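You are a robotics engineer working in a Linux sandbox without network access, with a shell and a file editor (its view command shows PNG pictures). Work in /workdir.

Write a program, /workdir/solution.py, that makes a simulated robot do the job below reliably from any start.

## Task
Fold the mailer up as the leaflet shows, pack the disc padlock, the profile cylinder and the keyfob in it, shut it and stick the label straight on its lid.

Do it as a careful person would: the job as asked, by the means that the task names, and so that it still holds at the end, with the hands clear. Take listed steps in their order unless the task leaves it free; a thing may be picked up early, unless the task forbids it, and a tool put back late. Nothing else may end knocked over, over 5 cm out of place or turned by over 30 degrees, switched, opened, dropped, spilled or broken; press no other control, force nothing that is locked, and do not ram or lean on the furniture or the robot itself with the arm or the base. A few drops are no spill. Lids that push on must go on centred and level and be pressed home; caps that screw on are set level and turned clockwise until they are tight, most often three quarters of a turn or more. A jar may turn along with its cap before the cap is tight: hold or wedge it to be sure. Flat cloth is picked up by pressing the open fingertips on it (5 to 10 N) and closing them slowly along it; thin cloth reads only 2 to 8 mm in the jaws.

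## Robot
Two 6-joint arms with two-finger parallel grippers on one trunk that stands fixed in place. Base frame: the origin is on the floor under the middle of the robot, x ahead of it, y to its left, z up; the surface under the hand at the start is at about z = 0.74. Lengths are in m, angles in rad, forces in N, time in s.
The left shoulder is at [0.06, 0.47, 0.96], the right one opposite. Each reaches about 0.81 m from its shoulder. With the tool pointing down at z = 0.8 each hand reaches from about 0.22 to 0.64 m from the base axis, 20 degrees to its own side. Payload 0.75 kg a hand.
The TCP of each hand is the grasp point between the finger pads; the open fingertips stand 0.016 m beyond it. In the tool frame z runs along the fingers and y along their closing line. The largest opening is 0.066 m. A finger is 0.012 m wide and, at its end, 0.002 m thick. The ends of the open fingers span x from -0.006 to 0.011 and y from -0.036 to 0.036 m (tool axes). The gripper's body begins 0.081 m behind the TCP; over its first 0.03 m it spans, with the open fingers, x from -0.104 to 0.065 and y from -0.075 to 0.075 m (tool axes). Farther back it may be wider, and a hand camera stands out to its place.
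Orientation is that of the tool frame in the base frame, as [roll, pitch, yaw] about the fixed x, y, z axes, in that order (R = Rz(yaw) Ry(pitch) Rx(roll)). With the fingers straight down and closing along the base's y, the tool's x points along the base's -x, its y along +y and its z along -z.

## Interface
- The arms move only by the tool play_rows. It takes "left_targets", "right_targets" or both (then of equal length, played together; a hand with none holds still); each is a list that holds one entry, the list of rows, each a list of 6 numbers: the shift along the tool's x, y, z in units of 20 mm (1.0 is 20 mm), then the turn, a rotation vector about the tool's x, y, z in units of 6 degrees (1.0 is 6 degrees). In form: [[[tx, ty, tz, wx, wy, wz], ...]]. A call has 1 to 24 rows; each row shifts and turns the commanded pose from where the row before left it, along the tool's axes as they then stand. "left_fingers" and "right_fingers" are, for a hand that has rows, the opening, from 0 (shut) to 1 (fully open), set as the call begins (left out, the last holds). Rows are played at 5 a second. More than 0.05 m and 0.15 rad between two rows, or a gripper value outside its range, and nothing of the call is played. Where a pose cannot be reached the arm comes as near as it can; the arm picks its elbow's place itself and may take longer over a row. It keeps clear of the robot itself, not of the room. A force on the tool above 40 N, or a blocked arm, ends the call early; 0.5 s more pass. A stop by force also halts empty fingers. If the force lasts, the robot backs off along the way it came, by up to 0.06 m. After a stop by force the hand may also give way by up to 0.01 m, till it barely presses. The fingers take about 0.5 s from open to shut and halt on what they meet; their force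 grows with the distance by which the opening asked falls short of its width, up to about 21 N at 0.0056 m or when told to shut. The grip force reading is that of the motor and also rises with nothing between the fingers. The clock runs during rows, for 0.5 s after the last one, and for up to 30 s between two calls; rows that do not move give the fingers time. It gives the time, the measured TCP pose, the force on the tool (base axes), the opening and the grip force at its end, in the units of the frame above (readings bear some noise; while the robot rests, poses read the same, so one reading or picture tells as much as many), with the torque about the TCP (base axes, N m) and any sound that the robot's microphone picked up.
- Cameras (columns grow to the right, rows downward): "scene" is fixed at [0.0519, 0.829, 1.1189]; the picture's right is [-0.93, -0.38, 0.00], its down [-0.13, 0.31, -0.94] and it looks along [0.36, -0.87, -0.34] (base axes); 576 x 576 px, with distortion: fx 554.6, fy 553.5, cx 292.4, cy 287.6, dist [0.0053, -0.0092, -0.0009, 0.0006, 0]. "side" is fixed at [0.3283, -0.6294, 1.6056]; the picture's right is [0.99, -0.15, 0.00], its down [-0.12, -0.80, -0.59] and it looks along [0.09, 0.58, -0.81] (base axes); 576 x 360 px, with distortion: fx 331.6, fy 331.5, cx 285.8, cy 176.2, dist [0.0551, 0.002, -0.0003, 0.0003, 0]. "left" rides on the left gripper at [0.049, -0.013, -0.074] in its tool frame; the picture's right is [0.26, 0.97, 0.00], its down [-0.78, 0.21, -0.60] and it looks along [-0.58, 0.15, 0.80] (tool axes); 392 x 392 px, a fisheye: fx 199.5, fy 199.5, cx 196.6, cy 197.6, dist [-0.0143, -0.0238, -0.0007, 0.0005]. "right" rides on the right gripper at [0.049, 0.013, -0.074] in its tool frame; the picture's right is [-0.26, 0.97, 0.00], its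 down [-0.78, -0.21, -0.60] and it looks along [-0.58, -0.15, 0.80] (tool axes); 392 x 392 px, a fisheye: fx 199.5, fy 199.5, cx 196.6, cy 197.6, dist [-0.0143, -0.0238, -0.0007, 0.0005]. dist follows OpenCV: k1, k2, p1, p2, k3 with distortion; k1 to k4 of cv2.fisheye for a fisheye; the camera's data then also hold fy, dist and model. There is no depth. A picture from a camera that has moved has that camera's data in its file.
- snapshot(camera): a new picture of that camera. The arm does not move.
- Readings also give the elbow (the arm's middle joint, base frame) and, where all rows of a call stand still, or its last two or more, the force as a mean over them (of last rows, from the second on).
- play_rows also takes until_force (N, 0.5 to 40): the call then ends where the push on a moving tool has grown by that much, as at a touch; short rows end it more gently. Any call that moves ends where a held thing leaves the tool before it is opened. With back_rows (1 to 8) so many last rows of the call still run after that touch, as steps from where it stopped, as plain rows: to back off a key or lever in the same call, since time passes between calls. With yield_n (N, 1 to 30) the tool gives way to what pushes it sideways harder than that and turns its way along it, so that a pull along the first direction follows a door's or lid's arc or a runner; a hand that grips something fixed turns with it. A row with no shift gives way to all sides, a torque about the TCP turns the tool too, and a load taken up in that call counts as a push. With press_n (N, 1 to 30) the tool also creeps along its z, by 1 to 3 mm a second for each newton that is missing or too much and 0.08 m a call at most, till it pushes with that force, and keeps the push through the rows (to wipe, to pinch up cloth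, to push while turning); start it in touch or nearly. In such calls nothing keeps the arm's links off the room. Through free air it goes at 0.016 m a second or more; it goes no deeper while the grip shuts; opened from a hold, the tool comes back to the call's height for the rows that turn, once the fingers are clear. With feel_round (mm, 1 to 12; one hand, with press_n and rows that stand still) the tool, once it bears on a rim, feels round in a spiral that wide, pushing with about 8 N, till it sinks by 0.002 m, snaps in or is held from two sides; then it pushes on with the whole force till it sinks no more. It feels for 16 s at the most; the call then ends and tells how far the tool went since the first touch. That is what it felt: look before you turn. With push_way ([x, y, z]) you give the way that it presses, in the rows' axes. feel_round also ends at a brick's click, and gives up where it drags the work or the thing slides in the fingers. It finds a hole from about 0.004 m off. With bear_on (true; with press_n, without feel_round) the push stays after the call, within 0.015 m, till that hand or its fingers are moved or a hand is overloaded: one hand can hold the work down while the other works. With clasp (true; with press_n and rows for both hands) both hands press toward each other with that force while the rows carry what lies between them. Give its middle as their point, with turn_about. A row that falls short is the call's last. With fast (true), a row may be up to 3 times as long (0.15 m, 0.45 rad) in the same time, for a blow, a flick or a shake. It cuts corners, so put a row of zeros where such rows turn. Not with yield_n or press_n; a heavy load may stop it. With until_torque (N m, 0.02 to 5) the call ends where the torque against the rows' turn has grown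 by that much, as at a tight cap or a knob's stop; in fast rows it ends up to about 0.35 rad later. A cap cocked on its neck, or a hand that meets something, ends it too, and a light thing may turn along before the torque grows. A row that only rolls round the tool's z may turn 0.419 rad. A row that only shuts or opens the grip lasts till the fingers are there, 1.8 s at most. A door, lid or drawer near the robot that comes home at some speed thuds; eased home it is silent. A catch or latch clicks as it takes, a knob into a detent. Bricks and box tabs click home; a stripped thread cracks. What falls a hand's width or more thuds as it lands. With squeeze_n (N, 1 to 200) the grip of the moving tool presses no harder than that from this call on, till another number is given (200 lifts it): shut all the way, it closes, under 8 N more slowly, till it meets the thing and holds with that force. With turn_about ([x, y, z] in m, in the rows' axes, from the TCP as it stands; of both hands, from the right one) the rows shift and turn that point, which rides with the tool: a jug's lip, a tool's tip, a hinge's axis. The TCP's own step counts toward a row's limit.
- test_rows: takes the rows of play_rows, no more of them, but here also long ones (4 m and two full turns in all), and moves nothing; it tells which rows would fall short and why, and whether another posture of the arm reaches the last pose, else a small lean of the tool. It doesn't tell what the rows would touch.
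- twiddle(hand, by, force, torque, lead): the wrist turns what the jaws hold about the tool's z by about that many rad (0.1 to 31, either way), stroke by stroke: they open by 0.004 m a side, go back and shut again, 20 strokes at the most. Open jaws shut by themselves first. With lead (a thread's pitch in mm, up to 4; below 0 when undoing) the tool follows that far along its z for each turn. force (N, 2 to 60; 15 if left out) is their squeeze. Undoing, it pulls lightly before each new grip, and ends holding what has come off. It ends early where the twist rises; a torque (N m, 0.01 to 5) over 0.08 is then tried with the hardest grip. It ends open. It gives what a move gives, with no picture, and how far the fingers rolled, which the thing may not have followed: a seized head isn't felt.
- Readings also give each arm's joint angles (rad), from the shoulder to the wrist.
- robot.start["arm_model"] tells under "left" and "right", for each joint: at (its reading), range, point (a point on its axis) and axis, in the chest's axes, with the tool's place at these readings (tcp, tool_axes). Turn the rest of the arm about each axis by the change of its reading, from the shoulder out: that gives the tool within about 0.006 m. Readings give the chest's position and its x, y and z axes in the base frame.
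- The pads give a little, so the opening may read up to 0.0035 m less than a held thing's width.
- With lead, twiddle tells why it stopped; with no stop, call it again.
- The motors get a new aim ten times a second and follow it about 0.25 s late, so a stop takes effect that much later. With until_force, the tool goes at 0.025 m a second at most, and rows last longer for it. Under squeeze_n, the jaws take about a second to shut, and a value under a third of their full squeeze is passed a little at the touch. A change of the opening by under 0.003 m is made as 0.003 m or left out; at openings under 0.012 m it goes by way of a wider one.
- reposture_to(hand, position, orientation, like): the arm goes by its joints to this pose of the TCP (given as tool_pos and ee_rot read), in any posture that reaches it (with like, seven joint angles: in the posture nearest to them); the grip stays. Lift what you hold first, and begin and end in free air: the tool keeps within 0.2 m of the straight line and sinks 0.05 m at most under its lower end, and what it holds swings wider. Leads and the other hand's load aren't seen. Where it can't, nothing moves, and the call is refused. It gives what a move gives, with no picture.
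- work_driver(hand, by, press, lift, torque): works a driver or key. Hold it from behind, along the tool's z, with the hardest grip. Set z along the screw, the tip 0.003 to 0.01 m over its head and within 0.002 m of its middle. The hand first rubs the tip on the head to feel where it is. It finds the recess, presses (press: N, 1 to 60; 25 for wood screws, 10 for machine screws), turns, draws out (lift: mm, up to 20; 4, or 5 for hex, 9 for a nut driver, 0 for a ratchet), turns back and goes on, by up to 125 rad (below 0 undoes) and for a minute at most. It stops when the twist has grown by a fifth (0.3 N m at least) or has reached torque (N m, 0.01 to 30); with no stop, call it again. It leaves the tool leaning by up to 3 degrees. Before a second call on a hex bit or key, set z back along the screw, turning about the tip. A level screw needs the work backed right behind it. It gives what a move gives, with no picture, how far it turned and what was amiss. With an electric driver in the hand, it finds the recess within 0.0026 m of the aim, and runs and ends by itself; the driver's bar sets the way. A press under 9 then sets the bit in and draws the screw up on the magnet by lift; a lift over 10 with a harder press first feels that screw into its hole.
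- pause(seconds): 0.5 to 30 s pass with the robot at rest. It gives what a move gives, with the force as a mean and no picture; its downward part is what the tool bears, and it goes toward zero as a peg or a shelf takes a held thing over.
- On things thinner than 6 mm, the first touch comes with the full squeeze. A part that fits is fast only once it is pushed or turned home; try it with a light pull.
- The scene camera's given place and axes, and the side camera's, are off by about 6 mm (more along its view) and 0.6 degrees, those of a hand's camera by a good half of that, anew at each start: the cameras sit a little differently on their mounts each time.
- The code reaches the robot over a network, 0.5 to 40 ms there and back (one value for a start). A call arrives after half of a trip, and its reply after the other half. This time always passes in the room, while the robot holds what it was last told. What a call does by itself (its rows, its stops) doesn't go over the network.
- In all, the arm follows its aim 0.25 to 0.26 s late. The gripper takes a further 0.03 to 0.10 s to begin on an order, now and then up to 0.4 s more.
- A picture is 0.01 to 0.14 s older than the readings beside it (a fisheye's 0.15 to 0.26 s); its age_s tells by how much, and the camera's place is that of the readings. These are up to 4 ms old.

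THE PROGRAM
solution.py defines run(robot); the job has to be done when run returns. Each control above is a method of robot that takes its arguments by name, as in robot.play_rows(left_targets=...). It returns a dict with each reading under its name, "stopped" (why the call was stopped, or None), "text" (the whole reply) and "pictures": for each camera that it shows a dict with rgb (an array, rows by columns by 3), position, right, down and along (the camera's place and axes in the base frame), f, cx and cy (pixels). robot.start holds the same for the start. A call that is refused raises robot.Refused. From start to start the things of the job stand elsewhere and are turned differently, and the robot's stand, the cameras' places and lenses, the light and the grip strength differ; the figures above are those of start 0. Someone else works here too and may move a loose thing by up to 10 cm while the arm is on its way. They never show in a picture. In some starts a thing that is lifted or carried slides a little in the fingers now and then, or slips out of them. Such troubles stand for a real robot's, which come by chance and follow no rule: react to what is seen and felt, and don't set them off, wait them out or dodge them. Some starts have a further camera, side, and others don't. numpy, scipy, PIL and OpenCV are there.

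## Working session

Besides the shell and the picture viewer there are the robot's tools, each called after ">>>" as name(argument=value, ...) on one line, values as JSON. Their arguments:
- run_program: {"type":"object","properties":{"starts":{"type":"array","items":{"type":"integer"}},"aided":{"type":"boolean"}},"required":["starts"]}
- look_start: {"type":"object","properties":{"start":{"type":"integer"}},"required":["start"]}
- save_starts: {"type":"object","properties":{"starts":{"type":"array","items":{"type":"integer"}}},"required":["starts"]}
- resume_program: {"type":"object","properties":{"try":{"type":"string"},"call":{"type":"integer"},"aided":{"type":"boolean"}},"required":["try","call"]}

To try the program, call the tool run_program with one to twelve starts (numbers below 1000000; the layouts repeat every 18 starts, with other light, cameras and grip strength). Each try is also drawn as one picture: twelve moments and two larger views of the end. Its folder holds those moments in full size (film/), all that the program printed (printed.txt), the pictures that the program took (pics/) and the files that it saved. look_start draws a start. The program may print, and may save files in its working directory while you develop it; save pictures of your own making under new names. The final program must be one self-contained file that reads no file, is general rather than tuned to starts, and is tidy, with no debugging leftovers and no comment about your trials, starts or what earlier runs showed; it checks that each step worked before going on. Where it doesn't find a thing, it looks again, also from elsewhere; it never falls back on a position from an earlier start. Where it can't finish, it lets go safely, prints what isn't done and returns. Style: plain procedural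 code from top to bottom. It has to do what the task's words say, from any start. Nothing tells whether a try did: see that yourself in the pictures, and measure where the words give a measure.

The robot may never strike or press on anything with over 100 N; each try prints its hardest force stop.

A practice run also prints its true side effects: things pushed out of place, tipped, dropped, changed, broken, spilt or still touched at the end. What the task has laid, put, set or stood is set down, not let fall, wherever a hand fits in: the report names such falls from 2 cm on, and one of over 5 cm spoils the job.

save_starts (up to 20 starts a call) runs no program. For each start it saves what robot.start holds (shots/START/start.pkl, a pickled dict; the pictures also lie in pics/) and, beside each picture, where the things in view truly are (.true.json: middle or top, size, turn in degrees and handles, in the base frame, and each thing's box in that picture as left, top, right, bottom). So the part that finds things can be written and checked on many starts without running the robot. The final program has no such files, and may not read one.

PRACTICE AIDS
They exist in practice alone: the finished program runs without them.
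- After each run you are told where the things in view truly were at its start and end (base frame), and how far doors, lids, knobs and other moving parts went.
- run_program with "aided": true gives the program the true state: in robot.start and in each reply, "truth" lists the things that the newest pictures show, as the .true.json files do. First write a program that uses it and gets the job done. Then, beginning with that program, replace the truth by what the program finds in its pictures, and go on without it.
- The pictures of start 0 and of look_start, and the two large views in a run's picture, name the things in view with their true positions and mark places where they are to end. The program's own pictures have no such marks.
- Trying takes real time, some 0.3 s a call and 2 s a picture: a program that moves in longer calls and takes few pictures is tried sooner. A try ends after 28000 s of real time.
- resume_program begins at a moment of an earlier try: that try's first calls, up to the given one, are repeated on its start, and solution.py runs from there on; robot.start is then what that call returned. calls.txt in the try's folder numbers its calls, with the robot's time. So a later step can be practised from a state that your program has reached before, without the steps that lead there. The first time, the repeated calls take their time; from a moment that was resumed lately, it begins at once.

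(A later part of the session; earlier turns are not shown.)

```bash
cd /workdir/src; cat i_label.py z_dbg.py x20.py
```

```text
# ---------------------------------------------------------------- the label
# Its frame lies in its middle, x along it away from the end that overhangs the feeder.

LABEL = np.array([0.114, 0.076])
LABEL_GRIP = placed(rot('z', 15) @ np.array([[0, 0, 1], [1, 0, 0], [0, 1, 0]]), np.array([0.01 - LABEL[0] / 2, 0, 0]))
LABEL_PITCH = 32
LABEL_DROOP = (8.5, 4, 1)
FEEDER_TOP = 0.815


def whiteness(image):
    return cv2.GaussianBlur(image.min(2).astype(np.float32), (0, 0), 0.6)


def search_label(picture, centre, half, z):
    """The level pose at that height in which a white patch of the label's size is seen, or None."""
    points = square(half, 0.002) + centre
    image, seen = from_above(picture, points, z)
    white = whiteness(image) * seen
    for level in (0.75, 0.6, 0.87):
        patches = cv2.morphologyEx(np.uint8(white > level * white.max()), cv2.MORPH_CLOSE, np.ones((3, 3), np.uint8))
        for outline in cv2.findContours(patches, cv2.RETR_EXTERNAL, cv2.CHAIN_APPROX_NONE)[0]:
            middle, sides, degrees = cv2.minAreaRect(np.float32(points[outline[:, 0, 1], outline[:, 0, 0]]))
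            if abs(np.sort(sides)[::-1] / LABEL - 1).max() < 0.2:
                return pose([*middle, z], rot('z', (degrees + 90 * (sides[1] > sides[0]) + 90) % 180 - 90))


def label_rim(bends):
    """Points round the label and the outline's direction there, with it hanging by these bends at each quarter of its length."""
    slopes = np.radians(np.cumsum(np.r_[0, bends]))
    spine = np.cumsum(np.r_[[[-2, 0, 0]], np.c_[np.cos(slopes), np.zeros(4), -np.sin(slopes)]], 0) * LABEL[0] / 4
    corners = np.r_[spine + [0, LABEL[1] / 2, 0], spine[::-1] - [0, LABEL[1] / 2, 0]]
    sides = [np.linspace(a, b, int(np.linalg.norm(b - a) / 0.005) + 2) for a, b in zip(corners, np.roll(corners, -1, 0))]
    return np.concatenate([side[1:-1] for side in sides]), np.concatenate([np.diff(side[1:], axis=0) for side in sides]), spine


def fit_label(picture, T, spreads, bends=(0, 0, 0)):
    """Correct the label's pose by its outline, within these spreads of shift and turn; None where too little fits."""
    rim, directions, _ = label_rim(bends)
    image, mask, camera, shift = whiteness(picture['rgb']), clear_view(picture), camera_of(picture), np.zeros(6)
    for reach in (20, 12, 6, 3, 2):
        now = nudge(T, shift)
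        points = apply(now, rim)
        uv, normals, slopes = across(picture, camera, points, directions @ now[:3, :3].T)
        offsets, strength = find_edges(image, mask, uv, normals, reach)
        J, good = np.c_[slopes, np.cross(points - now[:3, 3], slopes)], strength > 20
        step = robust_step(J[good], offsets[good], np.diag(spreads) ** 2, shift, max(0.3, reach / 6))[0]
        shift += step
    fits = good & (abs(offsets - J @ step) < 1.2)
    trace('fit', picture, uv, sample(mask, uv) > 0, fits, good & False, mask, shift) #dbg
    trace('label', shift, fits.mean()) #dbg
    return nudge(T, shift) if fits.mean() > 0.45 else None


def find_label():
    """The label's pose on its feeder, or None."""
    for x, y in ((0.42, -0.32), (0.52, -0.25), (0.46, -0.44)):
        T = pose([x, y, 1.0], DOWN)
        travel('right', T)
        found = search_label(still_picture('right', T), np.array([0.52, -0.35]), 0.25, FEEDER_TOP)
        if found is not None:
            T = found @ pose([-0.045, 0, 0.06], DOWN)
            travel('right', T)
            found = fit_label(still_picture('right', T), found, [0.02, 0.02, 0.004, 0, 0, 0.1])
        if found is not None:
            return found


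def take_label():
    """Pinch the label's overhanging end and peel it off the feeder."""
    stand_by('left')
    L = find_label()
    if L is None:
        return False
    T = placed(L[:3, :3] @ rot('y', LABEL_PITCH) @ LABEL_GRIP[:3, :3], apply(L @ LABEL_GRIP, TIP))
    travel('right', nudge(drawn_back(T, 0.04), UP * 0.02), -1)
    go({'right': drawn_back(T, 0.03)}, {'right': 0.03})
    go({'right': T}, step=0.01)
    go({'right': T}, {'right': 0}, rest=4)
    go({'right': [nudge(T, UP * z - L[:3, 0] * back) for back, z in ((0.005, 0.01), (0.02, 0.04), (0.03, 0.09))]}, step=0.01)
    return True


def line_up_label(goal):
    """Hang the label's free end just over its place; gives the hand's pose in the label's frame, or None where it isn't seen."""
    end, grip = label_rim(LABEL_DROOP)[2][-1], LABEL_GRIP
    hanging = placed(goal[:3, :3] @ rot('y', LABEL_PITCH), apply(goal, [LABEL[0] / 2, 0, 0.014]), end)
    go({'right': [nudge(hanging @ grip, UP * 0.025), hanging @ grip]})
    for x in (45, 60, 30, 45):
        picture = look('left', x, 25, 150)
        seen = fit_label(picture, where('right') @ inv(grip), [0.008, 0.008, 0.005, 0.04, 0.06, 0.08], LABEL_DROOP)
        if seen is not None:
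            grip = inv(seen) @ aim('right')
            go({'right': hanging @ grip}, step=0.004)
            if np.linalg.norm(apply(seen, end) - apply(hanging, end)) < 0.004:
                break
    return None if grip is LABEL_GRIP else grip


def stick_label():
    """Set the free end down first, roll the label out, and press it on from there towards the fingers."""
    for _ in range(3):
        if not take_label():
            return False
        goal = box() @ pose([0.0016, -0.02, 0.069])
        grip = line_up_label(goal)
        if grip is not None:
            break
    else:
        return False
    tell_label('hover') #dbg
    goal, path = box() @ pose([0.0016, -0.02, 0.069]), []
    for bends in np.linspace(LABEL_DROOP, (-20, -12, 0), 12):
        end = label_rim(bends)[2][-1]
        path.append(placed(goal[:3, :3] @ rot('y', LABEL_PITCH), apply(goal, [LABEL[0] / 2, 0, 0]), end) @ grip)
    go({'right': path}, step=0.005, rest=1)
    tell_label('laid') #dbg
    travel('left', placed(facing('left', 0, 0, 0), spot('left', 44, -20, 110)))
    for x in (44, 16):
        press_lid(x, -20, 8, 0.056)
    go({'right': aim('right')}, {'right': 0.008}, rest=2)
    go({'right': nudge(aim('right'), UP * 0.015 - goal[:3, 0] * 0.022)}, step=0.005)
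    go({'right': nudge(aim('right'), [0.02, -0.2, 0.06])})
    for opening in (0.056, 0.018):
        for x in (44, 16, -13, -41):
            press_lid(x, -20, 8, opening)
    picture = look('left', 0, 60, 170)
    seen = fit_label(picture, box() @ pose([0.0016, -0.02, 0.069]), [0.008, 0.008, 0.001, 0.01, 0.02, 0.08])
    tell_label('end') #dbg
    return seen is not None and abs(rotvec((inv(box()) @ seen)[:3, :3])[2]) < np.radians(5)
import pickle
np.set_printoptions(precision=4, suppress=True, linewidth=200)
LOG = []
def state(): return {k: pickle.loads(pickle.dumps(v)) for k, v in S.items() if k not in ('robot', 'now')}
WORST = {}
def cloud(parts):
    t = np.linspace(0, 1, 5)[:, None, None, None]
    return np.concatenate([np.unique((p[:, None] * t + p[None] * (1 - t)).reshape(-1, 3).round(4), axis=0) for p in parts])
def panel_distance(name, frame, points):
    p = apply(inv(frame), points); p = p[abs(p[:, 2]) < 0.03]
    if not len(p): return 0.03
    o = PANELS[name][3]; e = np.roll(o, -1, 0) - o; d = p[:, None, :2] - o
    t = np.clip((d * e).sum(2) / (e * e).sum(1), 0, 1)
    d = np.where(inside(o, p[:, :2]), 0, np.linalg.norm(d - t[..., None] * e, axis=2).min(1))
    return np.hypot(d, p[:, 2]).min() - 0.0015
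def clearances(hand, T, opening=None):
    from scipy.spatial import cKDTree
    if 'palm' not in CACHE: CACHE['palm'] = cloud(PALM)
    def fingers(w):
        k = round(w, 3)
        if k not in CACHE: CACHE[k] = cloud(finger_parts(w))
        return CACHE[k]
    f = fingers(width(hand) if opening is None else opening)
    palm = apply(T, CACHE['palm']); allp = np.r_[palm, apply(T, f)]
    key = ('tree', S['q'][OTHER[hand]].tobytes())
    if key not in CACHE: CACHE[key] = cKDTree(apply(aim(OTHER[hand]), np.r_[CACHE['palm'], fingers(width(OTHER[hand]))]))
    out = {'table': palm[:, 2].min() - TABLE, 'slab': np.maximum(allp[:, 0] - 0.18, allp[:, 2] - 0.833).min(),
           'other': CACHE[key].query(allp[::3], distance_upper_bound=0.05)[0].min() - 0.008,
           'feeder': feeder_distance(allp)}
    tips = np.r_[palm, apply(T, f[f[:, 2] < -0.012])]
    frames = _panel_frames()
    for name in NAMES:
        n = name
        while n and n not in MOVING: n = PANELS[n][0]
        if n or abs(frames[name][2, 2]) > 0.99 and frames[name][2, 3] < TABLE + 0.01: continue
        out[name] = panel_distance(name, frames[name], tips)
    return out
def feeder_distance(p):
    p = apply(inv(CACHE['feeder']), p)
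    a = np.maximum(abs(p - [0.026, 0, -0.04]) - [0.056, 0.052, 0.04], -1); b = np.maximum(abs(p - [0, 0, 0]) - [0.057, 0.038, 0.001], -1)
    d = lambda a: (np.linalg.norm(np.maximum(a, 0), axis=1) + np.minimum(a.max(1), 0)).min()
    return min(d(a), d(b))
CACHE = {}
MOVING = set()
_panel_frames, _expect = panel_frames, expect
def panel_frames(changed={}):
    MOVING.update(changed); return _panel_frames(changed)
def expect(name, degrees, spread):
    MOVING.discard(name); _expect(name, degrees, spread)
def warn(*a):
    key = (a[0], a[1], S['now']['clock'] // 20)
    if key not in CACHE and CACHE.get('n', 0) < 40: print('  ', S['now']['clock'], *a); CACHE['n'] = CACHE.get('n', 0) + 1
    CACHE[key] = 1
def trace(what, *a):
    if what == 'reach':
        hand, T, q, miss = a
        lim = S['arm'][hand]['range']
        at = np.round(apply(inv(box()) @ T, TIP) * 1000)
        if miss > 0.002: warn('UNREACHABLE', hand, at, round(miss, 4), np.round(q, 2))
        elif (np.minimum(q - lim[:, 0], lim[:, 1] - q) < 0.07).any() or abs(q - S['q'][hand]).max() > 0.45: warn('NEAR LIMIT/JUMP', hand, at, np.round(q, 2), np.round(q - S['q'][hand], 2))
        elif q[2] < 0.3: warn('STRETCHED', hand, at, np.round(q, 2))
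        elif abs(q[4]) < 0.15: warn('SINGULAR', hand, at, np.round(q, 2))
        for k, v in (clearances(hand, T) if 'FAKE' in globals() else {}).items():
            if v < WORST.get((hand, k), (9,))[0]: WORST[hand, k] = (v, np.round(apply(inv(box()) @ T, TIP) * 1000))
    elif what == 'repose' and 'FAKE' in globals():
        hand, q = a
        for t in np.linspace(0, 1, 16):
            T = true_pose(hand, S['q'][hand] + t * (q - S['q'][hand]))
            for k, v in clearances(hand, T).items():
                if v < 0.014: warn('REPOSE ' + k, hand, round(v * 1000), np.round(apply(inv(box()) @ T, TIP) * 1000))
    elif what == 'played':
        for (hand, k), (v, at) in WORST.items():
            if v < (0.02 if k == "table" else 0.012 if k == "feeder" else 0.008): warn('CLOSE ' + k, hand, round(v * 1000), at)
        WORST.clear()
        r = S['now']
        extra = [l for l in r['text'].split('\n') if l and not l.startswith(('clock', 'left_', 'right_', 'chest', 'left joints', 'right joints', 'stops so far', 'stopped in'))]
        extra = [l for l in extra if 'click' not in l]
        if extra or r['stopped']: (print if 'FAKE' in globals() or 'LOUD' in globals() else note)('   !', r['clock'], r['stopped'], extra)
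        LOG.append(('move', {k: v for k, v in r.items() if k not in ('pictures', 'truth')}, {h: S['q'][h].copy() for h in HANDS}))
    elif what == 'picture':
        LOG.append(('picture', a[0], state(), S['now']['clock']))
    elif what == 'fit':
        picture, uv, seen, fits, on_card, mask, wobble = a
        im = cv2.resize(picture['rgb'][:, :, ::-1], None, fx=2, fy=2)
        im[cv2.resize(mask, None, fx=2, fy=2) == 0] //= 2
        for u, f, c in zip(uv[seen], fits[seen], on_card[seen]): cv2.circle(im, (int(u[0] * 2 + 1), int(u[1] * 2 + 1)), 1, ((255, 200, 0) if c else (0, 255, 0)) if f else ((255, 0, 255) if c else (0, 0, 255)), -1)
        S['nfit'] = S.get('nfit', 0) + 1
        cv2.imwrite('fit%03d.jpg' % S['nfit'], im); S['wobble'] = wobble
    elif what == 'share':
        note('share', a[0], round(float(a[1]), 2), 'fit%03d' % S.get('nfit', 0), np.round(S['x'][PLACE], 3), brief(a[2]), '%d/%d' % (sum(a[3]), len(a[3])))
        if a[1] < 0.65 and not a[2]: print('  poor', S['now']['clock'], a[0], round(float(a[1]), 2), 'fit%03d' % S.get('nfit', 0))
    elif what == 'folds':
        k = int(np.argmax(a[1])); note('folds', a[0][k], a[1][k])
        if a[1][k] > 15: print('  other folds', S['now']['clock'], a[0][k], a[1][k])
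    elif what == 'survey': note('survey', {k: np.round(v, 3) for k, v in a[0].items()})
    elif what == 'pick': note('pick', a[0], round(float(a[1]), 2), np.round(a[2], 3), np.round(S['items'][a[0]], 3), a[3])
    elif what == 'packed': note('packed', a[0], round(float(a[1]), 2), np.round(apply(inv(box()), [*S['items'][a[0]][:2], TABLE]) * 1000))
    elif what == 'label': note('label', np.round(a[0][:3] * 1000, 1), np.round(np.degrees(a[0][3:]), 1), round(float(a[1]), 2))
NOTES = []
def note(*a):
    NOTES.append('%5d ' % S['now']['clock'] + ' '.join(map(str, a)))
    if 'FAKE' not in globals(): open('notes.txt', 'w').write('\n'.join(NOTES) + '\n')
    if 'LOUD' in globals(): print(NOTES[-1])
def check(name, fits=[0]):
    note('est', name, '%d/%d' % (sum(fits), len(fits)), brief({n: angle(n) for n in NAMES})); tell('   ', ('scene', 'left', 'right'))
def tell_label(tag):
    if 'truth' not in S['robot'].start or 'FAKE' in globals(): return
    t = {x['name']: x for cam in ('scene', 'left') for x in S['robot'].snapshot(camera=cam).get('truth', [])}
    if 'label' in t and 'mailer' in t:
        B, x = pose(t['mailer']['centre'], rot('z', t['mailer']['yaw'] + 90)), t['label']
        note(tag, 'label', (apply(inv(B), x['centre']) * 1000).round(), x['yaw'] - t['mailer']['yaw'], x['foot_top_z'])
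def summary():
    note('end'); print('time', S['now']['clock'], 'retries', [m for m in RETRY])
RETRY = []
def restore():
    if 'CK' not in globals():
        S['robot'] = Counted(S['robot']); return 0
    resume(S['robot']); return int(FIRST)
def dump(): pickle.dump(LOG, open('log.pkl', 'wb'))
def short(n): return n[7:].replace('front wall', 'front').replace('back wall', 'back').replace('tuck flap', 'tuck').replace('lid wing', 'wing')
def brief(A): return ' '.join('%s=%d' % (n if ' ' not in n else ''.join(w[0] for w in n.split()).upper(), round(A[n])) for n in NAMES if n in A and abs(A[n]) > 1.5)
def tell(tag='', cams=('scene', 'left', 'right')):
    t = {}
    if 'truth' not in S['robot'].start: return
    for cam in cams:
        r = S['robot'].snapshot(camera=cam); t.update({x['name']: x for x in r.get('truth', [])})
    m = t.get('mailer', {}); S['truth'] = t
    A = {short(n): v['now'] for n, v in t.items() if 'moves' in v and short(n) in FOLD}
    if 'centre' in m:
        B = pose(m['centre'], rot('z', m['yaw'] + 90))
        for wall, sg in (('back', 1), ('front', -1)):
            for n, v in t.items():
                if wall not in A and n.endswith(wall + ' ear'):
                    c = apply(inv(B), v['centre']) * 1000; e = np.radians(v['now'])
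                    A[wall] = np.degrees(np.arctan2(c[2], sg * c[0] - 61.5) - np.arctan2(29.2 * np.sin(e), 34.5))
    LOG.append(('truth', A, m, S['now']['clock']))
    off = '' if not m else '(%d %d %d tilt %d)' % (*np.round((np.array(m['centre'][:2]) - S['x'][PLACE][:2]) * 1000), round(m['yaw'] + 90 - np.degrees(S['x'][PLACE][2])), m['tilt'])
    note('TRUE', tag, off, brief(A))
    return A
def true_place(things):
    t = {x['name']: x for x in things}; c = np.array(t['mailer']['centre'])
    return c[0], c[1], np.radians(t['mailer']['yaw'] + 90)
def show(hand, tag=''):
    D = gap(aim(hand), where(hand)); r = S['now']
    note(tag, hand[0], '%d: %.0f %.0f %.1f err %.1f %.1f %.1f F %d %d %d w %.0f' % (r['clock'], *apply(inv(box()) @ where(hand), TIP) * 1000, *D[:3] * 1000, *r[hand + '_ft_force'], width(hand) * 1000))




class Counted:
    def __init__(self, robot, n=0): self.robot, self.n, self.start, self.Refused = robot, n, robot.start, robot.Refused
    def __getattr__(self, name):
        def call(**a):
            self.n += 1; return getattr(self.robot, name)(**a)
        return call
def mark(tag):
    note('== step', tag, STEPS[int(tag)][0] if tag.isdigit() else '')
    if 'FAKE' in globals(): return print('== step', tag)
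    pickle.dump((S['robot'].n, state()), open('ck_%s.pkl' % tag, 'wb')); dump()
def resume(robot):
    MOVING.clear()
    import base64
    n, s = pickle.loads(base64.b64decode(CK)); S.update(s); S.setdefault('clicks', 0); S['robot'] = Counted(robot, 0); S['now'] = dict(robot.start); S['robot'].n = n
    if 'FAKE' in globals(): robot.out(); S['now'] = robot.out()


def lock_side(hand):
    for height, squeeze in ((15, 11), (15, 16), (15, 21)):
        T = placed(facing(hand, 180, 0, 0), spot(hand, -28, 100, height))
        close_in(hand, T, 0.028)
        go({hand: [T, nudge(T, UP * 0.003), nudge(T, UP * 0.007)]}, {hand: 0}, rest=5)
        show(hand); tell('squeezed')
        if width(hand) < 0.013:
            T = where(hand)
            go({hand: T}, {hand: 0}, rest=2, squeeze_n=squeeze)
            for depth in np.arange(0.004, apply(T, TIP)[2] - TABLE - 0.003, 0.004):
                if S['clicks'] >= 2 or not go({hand: (nudge(T, -UP * depth), -UP * squeeze * 1.2)}, rest=1):
                    break
                show(hand, (S['clicks'], S['now'][hand + '_finger_force'])); tell('')
        go({hand: where(hand)}, {hand: max(0.022, width(hand) + 0.006)}, squeeze_n=200)
        if S['clicks'] >= 2:
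            break
        go({hand: nudge(aim(hand), UP * 0.008)})
STEPS[11] = ('x', roll_side, 'left'); LAST = 12
```

```bash
cd /workdir/runs; ls | tail -20; awk '/^def grip_side/,/^def fold\(/' 058_start15/solution.py | head -120; grep -n "def grip_side" 058_start15/solution.py
```

```text
051_start0
051_start13
051_start16
051_start17
051_start8
051_start9
052_start5
053_start5
054_start5
055_start5
056_start5
057_start5
058_start1
058_start15
058_start3
059_start3
060_start3
061_start3
062_start3
063_start3
def grip_side(hand):
    """Pinch the back ear, or the wall that is rolled over it, pull the back wall upright and press the mailer down."""
    name = hand + ' back ear'
    degrees = angle('back') if angle(hand + ' outer wall') > 80 else 85
    frames = [panel_frames({'back': a, name: 90})[name] for a in np.linspace(angle('back'), degrees, 4)]
    upright = placed(facing(hand, 180, 26, -3), apply(frames[-1], np.array([106, SIDE[hand] * 138, 0]) * MM))
    path = [frame @ inv(frames[-1]) @ upright for frame in frames]
    if not take_card(hand, path[0]):
        return False
    go({hand: path[1:]})
    go({hand: (path[-1], -UP * 12)})
    expect('back', degrees, 2)
    return True


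def fold_back_ear(hand):
    name, path = hand + ' back ear', []
    for degrees, z, heading, back, out in between([(-33, 32, 90, 7, 56), (35, 30, 75, 20, 55), (80, 26, 60, 34, 46),
                                                   (120, 22, 45, 42, 33), (163, 18, 45, 42, 32)], 12):
        R = facing(hand, heading, back, out)
        push = panel_frames({name: degrees})[name][:3, 2]
        path.append(placed(R, on_panel(name, {name: degrees}, 61.5 + z, SIDE[hand] * 146, -1.5), leading(R, push)))
    hold(OTHER[hand], -15, 170, 42)
    travel(hand, nudge(drawn_back(path[0], 0.07), UP * 0.04), -1)
    go({hand: [drawn_back(path[0], 0.03), path[0]]}, {hand: 0})
    go({hand: path})
    insist(hand, path[-1])
    wait(2)
    go({hand: [path[-2], path[-3], drawn_back(path[-3], 0.11)]})
    let_go(OTHER[hand])
    expect(name, 90, 6)


def fold_front_ear(hand):
    name, R = hand + ' front ear', facing(hand, 0, 5, 12)
    path = [placed(R, on_panel(name, {'front': 85, name: degrees}, -118, SIDE[hand] * 138, -12) - UP * 0.008)
            for degrees, in between([(-25,), (172,)], 12)]
    if not grip_front(OTHER[hand], 85):
        return
    travel(hand, nudge(path[0], UP * 0.07))
    go({hand: nudge(path[0], UP * 0.03)}, {hand: 0})
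    go({hand: path})
    wait(2)
    go({hand: path[::-1][:8] + [nudge(path[-9], UP * 0.06)]})
    release(OTHER[hand])
    expect(name, 90, 6)


def side_panels(hand):
    return [hand + name for name in (' outer wall', ' wall top', ' inner wall')]


def start_side(hand):
    """Tip the tray to get under the flat side wall, and bend that up so that it stays off the table."""
    s, holder, chain = SIDE[hand], OTHER[hand], side_panels(hand)
    if not grip_front(holder, 88):
        return
    held = aim(holder)
    go({holder: nudge(held, UP * 0.02 + box()[:3, 0] * 0.004)}, step=0.008)
    path = steer(chain[2], -38, s * 222, -s, chain, [(s * 95, 0, 25, 25), (s * 100, 45, 15, 15), (s * 105, 85, 8, 8)])
    scoop(hand, chain[2], -38, 243, path[0])
    go({holder: [held, (held, -UP * 14)]}, step=0.005)
    go({hand: path[0]})
    if pinch(hand, path[0]):
        go({hand: path + path[::-1][:7]})
        for name, degrees in zip(chain, (40, 4, 8)):
            expect(name, degrees, 6)
    release(hand, 0.04)
    release(holder)


def roll_side(hand):
    """Push the side wall up and over the ears with one finger, till the jaws stand astride it, and lock it."""
    s, holder, (outer, top, inner) = SIDE[hand], OTHER[hand], side_panels(hand)
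    if not grip_side(holder):
        return
    path, opening = [], 0.048
    for a, b, heading, out in between([(27, 10, 135, 22), (52, 20, 145, 20), (70, 60, 165, 14), (84, 85, 180, 6), (91, 95, 180, 0)]):
        R = facing(hand, heading, 0, out)
        tip = finger_towards(R, -s * box()[:3, 1], opening + 0.002)
        path.append(against(inner, {outer: a, top: b / 2, inner: b / 2}, -28, s * 243, 30, R, tip, 23))
    ready = nudge(path[0], s * box()[:3, 1] * 0.006)
    travel(hand, nudge(ready, UP * 0.08 + s * box()[:3, 1] * 0.02))
    go({hand: ready}, {hand: opening})
    go({hand: path})
    tell('level') #dbg
    if angle(holder + ' outer wall') < 80:
        go({holder: (panel_frames({'back': 89})['back'] @ inv(panel_frames()['back']) @ aim(holder), -UP * 12)})
        expect('back', 89, 2)
    outside = finger_towards(R, s * box()[:3, 1], opening)
    go({hand: [placed(R, spot(hand, -28, 106, z), outside) for z in (42, 28)]}, step=0.012)
    spread = 0 if lock_side(hand) else 4
    for name, degrees in zip(side_panels(hand) + [hand + ' front ear', hand + ' back ear'], (90, 80, 100, 90, 90)):
        expect(name, degrees, spread)
    release(hand, 0.028)
    release(holder)


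def lock_side(hand):
    """Squeeze the rolled wall so that its tabs cross the floor, then drag them down; True once both have clicked home."""
    clicks = 0
    for height in (15, 11, 19):
        T = placed(facing(hand, 180, 0, 0), spot(hand, -28, 100, height))
        close_in(hand, T, 0.028)
        go({hand: [T, nudge(T, UP * 0.003), nudge(T, UP * 0.007)]}, {hand: 0}, rest=5)
        show(hand) #dbg
        if width(hand) < 0.013:
            T = where(hand)
            go({hand: T}, {hand: 0}, rest=2, squeeze_n=6)
            for depth in range(4, 21, 4):
                go({hand: (nudge(T, -UP * depth * MM), -UP * 8)}, rest=1)
                clicks += S['now']['text'].count('click')
                if clicks >= 2:
                    break
        go({hand: where(hand)}, {hand: max(0.022, width(hand) + 0.006)}, squeeze_n=200)
        if clicks >= 2:
            return True
    return False


1131:def grip_side(hand):
```

```bash
cd /workdir/runs; cat 063_start3/notes.txt | cut -c1-200; echo ------; awk '/step 11/,/step 14/' 058_start15/notes.txt | cut -c1-200
```

```text
  756 == step 11 x
  790 TRUE high (-2 0 0 tilt 0) back=75 front=89 LOW=90 LWT=45 LIW=68 LBE=96 LFE=93 RBE=94 RFE=93
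  807 TRUE pulled (-3 -1 -1 tilt 0) back=90 front=86 LOW=90 LWT=50 LIW=63 LBE=92 LFE=93 RBE=90 RFE=93
  808 TRUE astride (-3 -1 -1 tilt 0) back=91 front=86 LOW=87 LWT=66 LIW=74 LBE=92 LFE=91 RBE=90 RFE=93
  813  l 813: -29 100 19.8 err -1.0 0.1 -2.2 F 1 -3 -8 w 8
  813 TRUE squeezed (-4 1 -1 tilt 1) back=95 front=86 LOW=90 LWT=68 LIW=112 LBE=90 LFE=90 RBE=90 RFE=93
  817 (0, 12.4) l 817: -28 100 14.1 err 0.6 0.2 -1.7 F 0 1 15 w 9
  817 TRUE  (-4 0 -1 tilt 0) back=92 front=87 LOW=90 LWT=68 LIW=112 LBE=90 LFE=90 RBE=89 RFE=93
  818 (0, 9.4) l 818: -29 100 8.9 err 0.3 0.2 -2.9 F 1 -1 13 w 9
  818 TRUE  (-4 0 -1 tilt 0) back=92 front=87 LOW=90 LWT=68 LIW=112 LBE=90 LFE=90 RBE=89 RFE=93
  819 (0, 9.7) l 819: -29 100 5.6 err 0.1 -0.0 -2.2 F 1 -1 15 w 9
  819 TRUE  (-4 0 -1 tilt 0) back=92 front=87 LOW=90 LWT=68 LIW=112 LBE=90 LFE=90 RBE=89 RFE=93
  820 (0, 10.1) l 820: -29 101 2.7 err -0.0 0.5 -1.1 F 1 0 20 w 9
  820 TRUE  (-4 0 -2 tilt 0) back=90 front=85 LOW=90 LWT=68 LIW=112 LBE=90 LFE=90 RBE=89 RFE=93
  824  l 824: -30 102 17.8 err -2.0 1.7 -4.2 F 0 -1 -9 w 8
  824 TRUE squeezed (-5 2 -2 tilt 2) back=94 front=82 LOW=90 LWT=67 LIW=113 LBE=90 LFE=90 ROW=2 RBE=89 RFE=93
  828 (0, 16.9) l 828: -32 103 10.9 err -1.6 1.1 -2.8 F 3 -1 21 w 9
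  828 TRUE  (-7 3 -2 tilt 0) back=91 front=86 LOW=90 LWT=68 LIW=112 LBE=90 LFE=90 RBE=88 RFE=93
  829 (0, 16.9) l 829: -31 103 9.1 err -1.3 1.1 -0.6 F 0 0 24 w 9
  829 TRUE  (-7 3 -2 tilt 0) back=91 front=86 LOW=90 LWT=69 LIW=111 LBE=90 LFE=90 RBE=88 RFE=93
  830 (0, 14.5) l 830: -31 103 5.4 err -1.4 1.1 -0.3 F 1 0 23 w 9
  830 TRUE  (-7 2 -2 tilt 0) back=91 front=86 LOW=90 LWT=69 LIW=111 LBE=90 LFE=90 RBE=88 RFE=93
  835  l 835: -31 102 17.2 err -2.8 1.7 -4.8 F 0 0 -9 w 8
  835 TRUE squeezed (-5 2 -2 tilt 1) back=94 front=85 LOW=90 LWT=67 LIW=113 LBE=90 LFE=90 RBE=89 RFE=93
  839 (0, 27.2) l 839: -33 102 11.9 err -1.9 0.0 -1.2 F 1 -1 30 w 8
  839 TRUE  (-6 1 -2 tilt 0) back=91 front=85 LOW=90 LWT=68 LIW=112 LBE=90 LFE=90 RBE=88 RFE=93
  840 (0, 26.9) l 840: -33 102 11.0 err -1.7 0.1 1.8 F -4 5 36 w 8
  840 TRUE  (-6 1 -2 tilt 0) back=91 front=85 LOW=90 LWT=69 LIW=111 LBE=90 LFE=90 RBE=89 RFE=93
  841 (0, 27.0) l 841: -32 102 9.5 err -1.5 0.1 4.3 F -3 2 38 w 8
  841 TRUE  (-6 1 -2 tilt 0) back=91 front=85 LOW=90 LWT=69 LIW=111 LBE=90 LFE=90 RBE=89 RFE=93
  859 end
------
  729 == step 11 locking the left side
  753 TRUE level (1 0 0 tilt 0) back=86 front=88 LOW=90 LWT=68 LIW=23 LBE=92 LFE=90 RBE=90 RFE=90
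  761  l 761: -29 101 18.8 err -0.7 1.0 -3.2 F 3 -4 -9 w 8
  781 folds {'left outer wall': 70, 'left wall top': 60, 'left inner wall': 70} -7.0
  781 share left 0.56 fit030 [ 0.382  0.098 -0.062]
  789 share right 0.84 fit031 [ 0.383  0.097 -0.055]
  789 est left outer wall back=90 front=88 LOW=90 LWT=80 LIW=100 LBE=90 LFE=90 LW=5 RBE=89 RFE=89
  789 TRUE     (3 1 0 tilt 0) front=87 LOW=90 LWT=80 LIW=99 LFE=90 LW=4 RFE=90
  789 == step 12 lifting the right side
  839 folds {'right outer wall': 40} 0.0
  839 share right 0.81 fit032 [ 0.378  0.096 -0.063]
  847 share left 0.42 fit033 [ 0.381  0.109 -0.075]
  849 share left 0.42 fit034 [ 0.376  0.11  -0.057]
  851 share left 0.52 fit035 [ 0.379  0.096 -0.074]
  851 est right outer wall back=90 front=89 lid=2 LOW=90 LWT=80 LIW=100 LBE=90 LFE=90 LW=4 ROW=39 RWT=7 RIW=9 RBE=91 RFE=92
  851 TRUE     (3 1 0 tilt 0) back=91 front=90 LWT=80 LW=4 ROW=37 RWT=4 RIW=10 RBE=91 RFE=90
  851 == step 13 locking the right side
  874 TRUE level (3 -2 0 tilt 0) back=89 front=90 LOW=90 LWT=80 LIW=100 LBE=90 LFE=90 ROW=90 RWT=67 RIW=23 RBE=91 RFE=90
  882  r 882: -25 -101 23.5 err 2.6 -1.0 1.5 F 0 0 -6 w 8
  901 folds {'right outer wall': 55, 'right wall top': 50, 'right inner wall': 50} -11.0
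  901 share right 0.86 fit036 [ 0.381  0.093 -0.07 ]
  908 share left 0.6 fit037 [ 0.381  0.096 -0.078]
  908 est right outer wall back=90 front=90 LOW=90 LWT=80 LIW=100 LBE=90 LFE=90 LW=3 ROW=90 RWT=80 RIW=100 RBE=90 RFE=90
  908 TRUE     (3 -1 0 tilt 0) front=89 LOW=90 LWT=81 LIW=99 LFE=90 LW=4 ROW=90 RWT=80 RIW=99 RFE=90
  908 == step 14 packing the profile cylinder
```

```bash
cd /workdir/runs; grep -l -i "click" */printed.txt | head -30; echo; grep -i -B3 -A2 "click" 0[2-4]*/printed.txt | cut -c1-220 | head -120
```

```text
047_start12/printed.txt
048_start12/printed.txt
049_start12/printed.txt
050_start10/printed.txt
050_start5/printed.txt

047_start12/printed.txt- l 564: -24 101 27.8 err 1.7 0.5 2.4 F 0 -1 19 w 9
047_start12/printed.txt-12 t565 (-2 2 0 tilt 0) back=90 front=87 LOW=90 LWT=80 LIW=101 LBE=90 LFE=90 RBE=90 RFE=98
047_start12/printed.txt- l 565: -23 100 26.5 err 1.9 0.3 5.1 F -1 0 22 w 9
047_start12/printed.txt:   ! 566.6 None ['heard: click, click']
047_start12/printed.txt-16 t566 (-2 2 0 tilt 0) back=90 front=87 LOW=90 LWT=80 LIW=100 LBE=90 LFE=90 RBE=90 RFE=98
047_start12/printed.txt- l 566: -23 100 22.7 err 2.4 0.6 5.3 F -1 1 24 w 9
--
048_start12/printed.txt- l 563: -24 100 28.3 err 1.6 0.3 -1.1 F 2 -1 12 w 8
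048_start12/printed.txt- l 564: -24 100 27.6 err 1.6 0.5 2.3 F 0 -1 17 w 9
048_start12/printed.txt- l 565: -24 100 26.8 err 1.8 0.3 5.5 F -1 1 23 w 9
048_start12/printed.txt:   ! 566.5 None ['heard: click, click']
048_start12/printed.txt- l 566: -23 100 22.9 err 2.3 0.5 5.5 F -2 3 22 w 9
048_start12/printed.txt-open t571 (-2 2 0 tilt 0) back=90 front=88 LOW=90 LWT=80 LIW=99 LFE=90 LW=-3 RBE=90 RFE=98
--
049_start12/printed.txt-   ! 669.6 stopped in row 1 (right hand): the held thing left the tool; the commanded pose is now the measured one []
049_start12/printed.txt- r 673: -24 -101 29.5 err 3.6 -0.9 7.5 F 0 0 -7 w 8
049_start12/printed.txt- r 675: -24 -102 28.3 err 0.6 -1.5 2.8 F -1 -2 5 w 9
049_start12/printed.txt:   ! 676.8 None ['heard: click, click']
049_start12/printed.txt- r 676: -24 -102 27.5 err 0.4 -1.4 5.9 F -2 -4 10 w 9
049_start12/printed.txt-open t681 (1 3 1 tilt 0) back=89 front=90 LOW=90 LWT=79 LIW=102 LBE=90 LFE=90 LW=-3 RWT=80 RIW=99 RFE=90 RW=4
```

```bash
cd /workdir/runs; for r in 045_start12 046_start12 047_start12 048_start12 049_start12 050_start10 050_start5; do echo "== $r"; cut -c1-170 $r/printed.txt | grep -E "LWT|click| [lr] [0-9]+:" | tail -32; done
```

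```text
== 045_start12
level t552 (-4 1 2 tilt 0) back=87 front=88 LOW=90 LWT=72 LIW=21 LBE=93 LFE=94 RBE=91 RFE=98
 l 552: -25 88 70.8 err 2.9 2.2 0.7 F -5 7 2 w 48
near t559 (-4 0 2 tilt 0) back=91 front=89 LOW=89 LWT=91 LIW=73 LBE=90 LFE=90 RBE=92 RFE=98
shut t561 (-4 0 2 tilt 0) back=92 front=89 LOW=89 LWT=91 LIW=73 LBE=90 LFE=90 RBE=92 RFE=98
 l 561: -26 93 27.2 err 1.5 -7.2 5.1 F 0 -2 10 w 21
4 t562 (-4 1 1 tilt 0) back=90 front=87 LOW=89 LWT=91 LIW=73 LBE=90 LFE=90 RBE=91 RFE=98
 l 562: -27 93 22.7 err 0.4 -7.2 2.7 F 1 -3 10 w 23
8 t564 (-4 1 1 tilt 0) back=91 front=87 LOW=89 LWT=91 LIW=73 LBE=90 LFE=90 RBE=91 RFE=98
 l 564: -28 92 17.5 err -0.1 -7.5 1.4 F 3 -6 10 w 24
8 t566 (-4 1 1 tilt 0) back=91 front=87 LOW=89 LWT=90 LIW=74 LBE=90 LFE=90 RBE=91 RFE=98
 l 566: -29 92 16.2 err -0.7 -7.6 0.1 F 6 -9 14 w 24
open t571 (-5 3 1 tilt 0) back=92 front=88 LOW=51 LWT=55 LIW=60 LBE=89 LFE=90 LW=-3 RBE=90 RFE=98
== 046_start12
shut t560 (-5 5 1 tilt 2) back=94 front=86 LOW=89 LWT=96 LIW=66 LBE=90 LFE=90 ROW=2 RBE=90 RFE=98
 l 560: -28 96 32.3 err 0.5 -4.0 0.3 F 5 -7 -9 w 22
light t561 (-5 5 1 tilt 1) back=94 front=88 LOW=89 LWT=96 LIW=66 LBE=90 LFE=90 RBE=90 RFE=98
 l 561: -27 96 31.4 err 0.5 0.1 -0.9 F -7 8 1 w 22
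4 t563 (-5 4 1 tilt 0) back=91 front=88 LOW=89 LWT=96 LIW=66 LBE=90 LFE=90 RBE=90 RFE=98
 l 563: -27 96 27.2 err 0.7 -0.2 -1.1 F 0 -1 11 w 22
8 t564 (-5 4 1 tilt 0) back=91 front=88 LOW=89 LWT=96 LIW=66 LBE=90 LFE=90 RBE=90 RFE=98
 l 564: -27 96 25.3 err 0.4 0.0 1.0 F 2 0 13 w 23
12 t566 (-5 4 1 tilt 0) back=91 front=88 LOW=89 LWT=96 LIW=66 LBE=90 LFE=90 RBE=90 RFE=98
 l 566: -27 95 20.7 err 0.5 -1.1 0.3 F 3 -3 13 w 24
open t571 (-5 4 1 tilt 0) back=92 front=88 LOW=53 LWT=58 LIW=44 LFE=90 LW=-3 RBE=90 RFE=98
== 047_start12
shut t561 (-3 3 1 tilt 1) back=94 front=86 LOW=90 LWT=70 LIW=110 LBE=90 LFE=90 RBE=91 RFE=98
 l 561: -25 100 33.4 err 2.6 0.0 1.3 F 4 -4 -7 w 8
light t562 (-3 3 1 tilt 2) back=95 front=86 LOW=90 LWT=70 LIW=110 LBE=90 LFE=90 ROW=2 RBE=91 RFE=98
 l 562: -25 100 34.5 err 0.3 0.1 1.2 F -4 4 -4 w 8
4 t563 (-2 2 0 tilt 0) back=90 front=87 LOW=90 LWT=72 LIW=108 LBE=90 LFE=90 RBE=90 RFE=98
 l 563: -24 101 28.3 err 1.5 0.6 -1.1 F 0 0 12 w 8
8 t564 (-2 2 0 tilt 0) back=90 front=87 LOW=90 LWT=77 LIW=103 LBE=90 LFE=90 RBE=90 RFE=98
 l 564: -24 101 27.8 err 1.7 0.5 2.4 F 0 -1 19 w 9
12 t565 (-2 2 0 tilt 0) back=90 front=87 LOW=90 LWT=80 LIW=101 LBE=90 LFE=90 RBE=90 RFE=98
 l 565: -23 100 26.5 err 1.9 0.3 5.1 F -1 0 22 w 9
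   ! 566.6 None ['heard: click, click']
16 t566 (-2 2 0 tilt 0) back=90 front=87 LOW=90 LWT=80 LIW=100 LBE=90 LFE=90 RBE=90 RFE=98
 l 566: -23 100 22.7 err 2.4 0.6 5.3 F -1 1 24 w 9
open t571 (-2 2 0 tilt 0) back=90 front=88 LOW=90 LWT=80 LIW=99 LBE=90 LFE=90 LW=-3 RBE=90 RFE=98
== 048_start12
 l 561: -25 100 33.4 err 2.6 0.0 1.3 F 4 -4 -7 w 8
 l 563: -24 100 28.3 err 1.6 0.3 -1.1 F 2 -1 12 w 8
 l 564: -24 100 27.6 err 1.6 0.5 2.3 F 0 -1 17 w 9
 l 565: -24 100 26.8 err 1.8 0.3 5.5 F -1 1 23 w 9
   ! 566.5 None ['heard: click, click']
 l 566: -23 100 22.9 err 2.3 0.5 5.5 F -2 3 22 w 9
open t571 (-2 2 0 tilt 0) back=90 front=88 LOW=90 LWT=80 LIW=99 LFE=90 LW=-3 RBE=90 RFE=98
left done t575 (-2 2 0 tilt 0) back=92 front=87 lid=2 LOW=90 LWT=80 LIW=99 LBE=90 LFE=90 LW=-3 RBE=90 RFE=98
look right 0.8 [0.39  0.084 0.003] back=91 front=88 lid=3 LOW=84 LWT=76 LIW=101 LBE=90 LFE=90 LW=-5 RBE=88 RFE=98
look left 0.53 [ 0.39   0.086 -0.002] back=92 front=88 lid=3 LOW=81 LWT=81 LIW=103 LBE=84 LFE=83 LW=-5 RBE=92 RFE=100
released t628 (-5 4 0 tilt 0) back=88 front=90 lid=2 LOW=90 LWT=80 LIW=99 LBE=90 LFE=90 RWT=4 RIW=10 RW=4
look right 0.73 [0.388 0.087 0.001] back=88 front=90 lid=4 LOW=83 LWT=77 LIW=106 LBE=84 LFE=83 LW=-6 ROW=39 RWT=14 RIW=-3 RBE=89 RFE=99
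level t665 (-3 1 0 tilt 0) back=88 front=90 LOW=90 LWT=80 LIW=100 LBE=90 LFE=90 ROW=90 RWT=65 RIW=24 RBE=91 RFE=98
 r 665: -24 -89 72.8 err 3.8 -3.3 2.7 F -7 -11 2 w 48
 r 674: -26 -98 32.7 err 1.8 2.5 0.7 F 5 8 -5 w 17
 r 677: -26 -99 27.0 err 0.2 -1.0 -1.8 F 0 -1 12 w 18
 r 678: -26 -98 23.7 err 0.1 -0.7 -1.1 F 0 0 10 w 19
 r 680: -26 -98 20.0 err -0.3 -0.2 -0.8 F 2 3 12 w 19
 r 681: -26 -97 16.3 err 0.1 0.1 -0.5 F 1 3 13 w 20
 r 683: -26 -97 12.6 err 0.1 0.5 -0.2 F 2 3 12 w 21
 r 684: -26 -97 10.6 err -0.1 0.8 1.8 F 2 2 13 w 21
open t688 (0 3 0 tilt 0) back=89 front=89 LOW=90 LWT=80 LIW=100 LBE=90 LFE=90 LW=-3 ROW=90 RWT=69 RIW=109 RFE=90
right done t693 (0 2 0 tilt 0) back=87 front=91 LOW=90 LWT=80 LIW=99 LFE=90 LW=-3 ROW=90 RWT=69 RIW=109 RBE=90 RFE=90
look right 0.72 [0.392 0.085 0.005] back=88 front=90 lid=6 LOW=84 LWT=73 LIW=110 LBE=84 LFE=83 LW=-8 ROW=82 RWT=84 RIW=102 RBE=83 RFE=84
look left 0.69 [ 0.393  0.084 -0.003] back=87 front=90 lid=6 LOW=81 LWT=77 LIW=110 LBE=81 LFE=83 LW=-8 ROW=80 RWT=79 RIW=105 RBE=83 RFE=84
== 049_start12
 r 673: -24 -101 29.5 err 3.6 -0.9 7.5 F 0 0 -7 w 8
 r 675: -24 -102 28.3 err 0.6 -1.5 2.8 F -1 -2 5 w 9
   ! 676.8 None ['heard: click, click']
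 r 676: -24 -102 27.5 err 0.4 -1.4 5.9 F -2 -4 10 w 9
open t681 (1 3 1 tilt 0) back=89 front=90 LOW=90 LWT=79 LIW=102 LBE=90 LFE=90 LW=-3 RWT=80 RIW=99 RFE=90 RW=4
right done t684 (1 2 1 tilt 0) front=90 LOW=90 LWT=79 LIW=100 LFE=90 LW=-3 ROW=90 RWT=80 RIW=99 RFE=90 RW=4
look right 0.62 [0.392 0.084 0.011] back=90 front=90 lid=4 LOW=90 LWT=80 LIW=100 LBE=90 LFE=90 LW=-6 ROW=90 RWT=80 RIW=100 RBE=90 RFE=90
look left 0.44 [0.391 0.094 0.008] back=91 front=91 lid=4 LOW=90 LWT=80 LIW=100 LBE=90 LFE=90 LW=-6 ROW=90 RWT=80 RIW=100 RBE=90 RFE=90
== 050_start10
released t534 (0 1 0 tilt 0) back=74 front=89 LWT=4 LIW=10 LFE=93 LW=4 RBE=92 RFE=95
level t579 (-2 0 0 tilt 0) back=85 front=83 LOW=91 LWT=70 LIW=21 LBE=94 LFE=94 RBE=91 RFE=95
 l 586: -28 99 21.4 err 0.4 -0.8 -0.7 F 2 -2 -7 w 8
   ! 590.5 None ['heard: click, click']
open t594 (-2 0 0 tilt 0) back=90 front=88 LOW=90 LWT=80 LIW=100 LBE=90 LFE=90 LW=4 RBE=91 RFE=95
look left 0.59 [0.401 0.094 0.075] back=91 front=86 LOW=90 LWT=80 LIW=100 LBE=90 LFE=90 LW=5 RBE=91 RFE=93
released t652 (-1 0 0 tilt 1) back=90 front=90 LOW=90 LWT=80 LIW=99 LBE=90 LFE=90 RWT=5 RIW=10
level t698 (3 -1 0 tilt 0) back=89 front=89 LOW=90 LWT=79 LIW=101 LBE=90 LFE=90 ROW=90 RWT=70 RIW=22 RBE=91 RFE=94
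 r 705: -27 -101 25.0 err 1.4 -1.1 3.0 F 0 0 -5 w 8
   ! 709.0 None ['heard: click, click']
open t713 (4 1 0 tilt 0) back=91 front=89 LOW=90 LWT=79 LIW=101 LBE=90 LFE=90 LW=4 ROW=90 RWT=80 RIW=99 RFE=90
== 050_start5
released t531 (-4 -5 0 tilt 0) back=75 front=89 LWT=4 LIW=10 LFE=88 LW=4 RBE=92 RFE=97
level t575 (-2 -3 0 tilt 0) back=87 front=87 LOW=90 LWT=70 LIW=22 LBE=94 LFE=92 RBE=90 RFE=97
 l 583: -28 102 19.3 err 0.1 2.0 -2.7 F 0 -2 -8 w 8
   ! 586.8 None ['heard: click, click']
open t590 (-2 -2 -1 tilt 0) back=91 front=89 LOW=90 LWT=80 LIW=99 LBE=90 LFE=90 RBE=89 RFE=97
released t649 (-3 -4 -1 tilt 0) back=91 front=90 LOW=90 LWT=80 LIW=99 LBE=90 LFE=90 RIW=9
level t692 (0 -5 0 tilt 0) back=89 front=90 LOW=90 LWT=80 LIW=101 LBE=90 LFE=90 ROW=90 RWT=69 RIW=21 RBE=90 RFE=97
 r 699: -26 -102 25.1 err 2.2 -1.6 3.1 F 2 2 -5 w 8
   ! 703.6 None ['heard: click, click']
open t707 (2 -4 0 tilt 0) back=90 front=90 LOW=90 LWT=80 LIW=101 LBE=90 LFE=90 ROW=90 RWT=81 RIW=99 RFE=90
```

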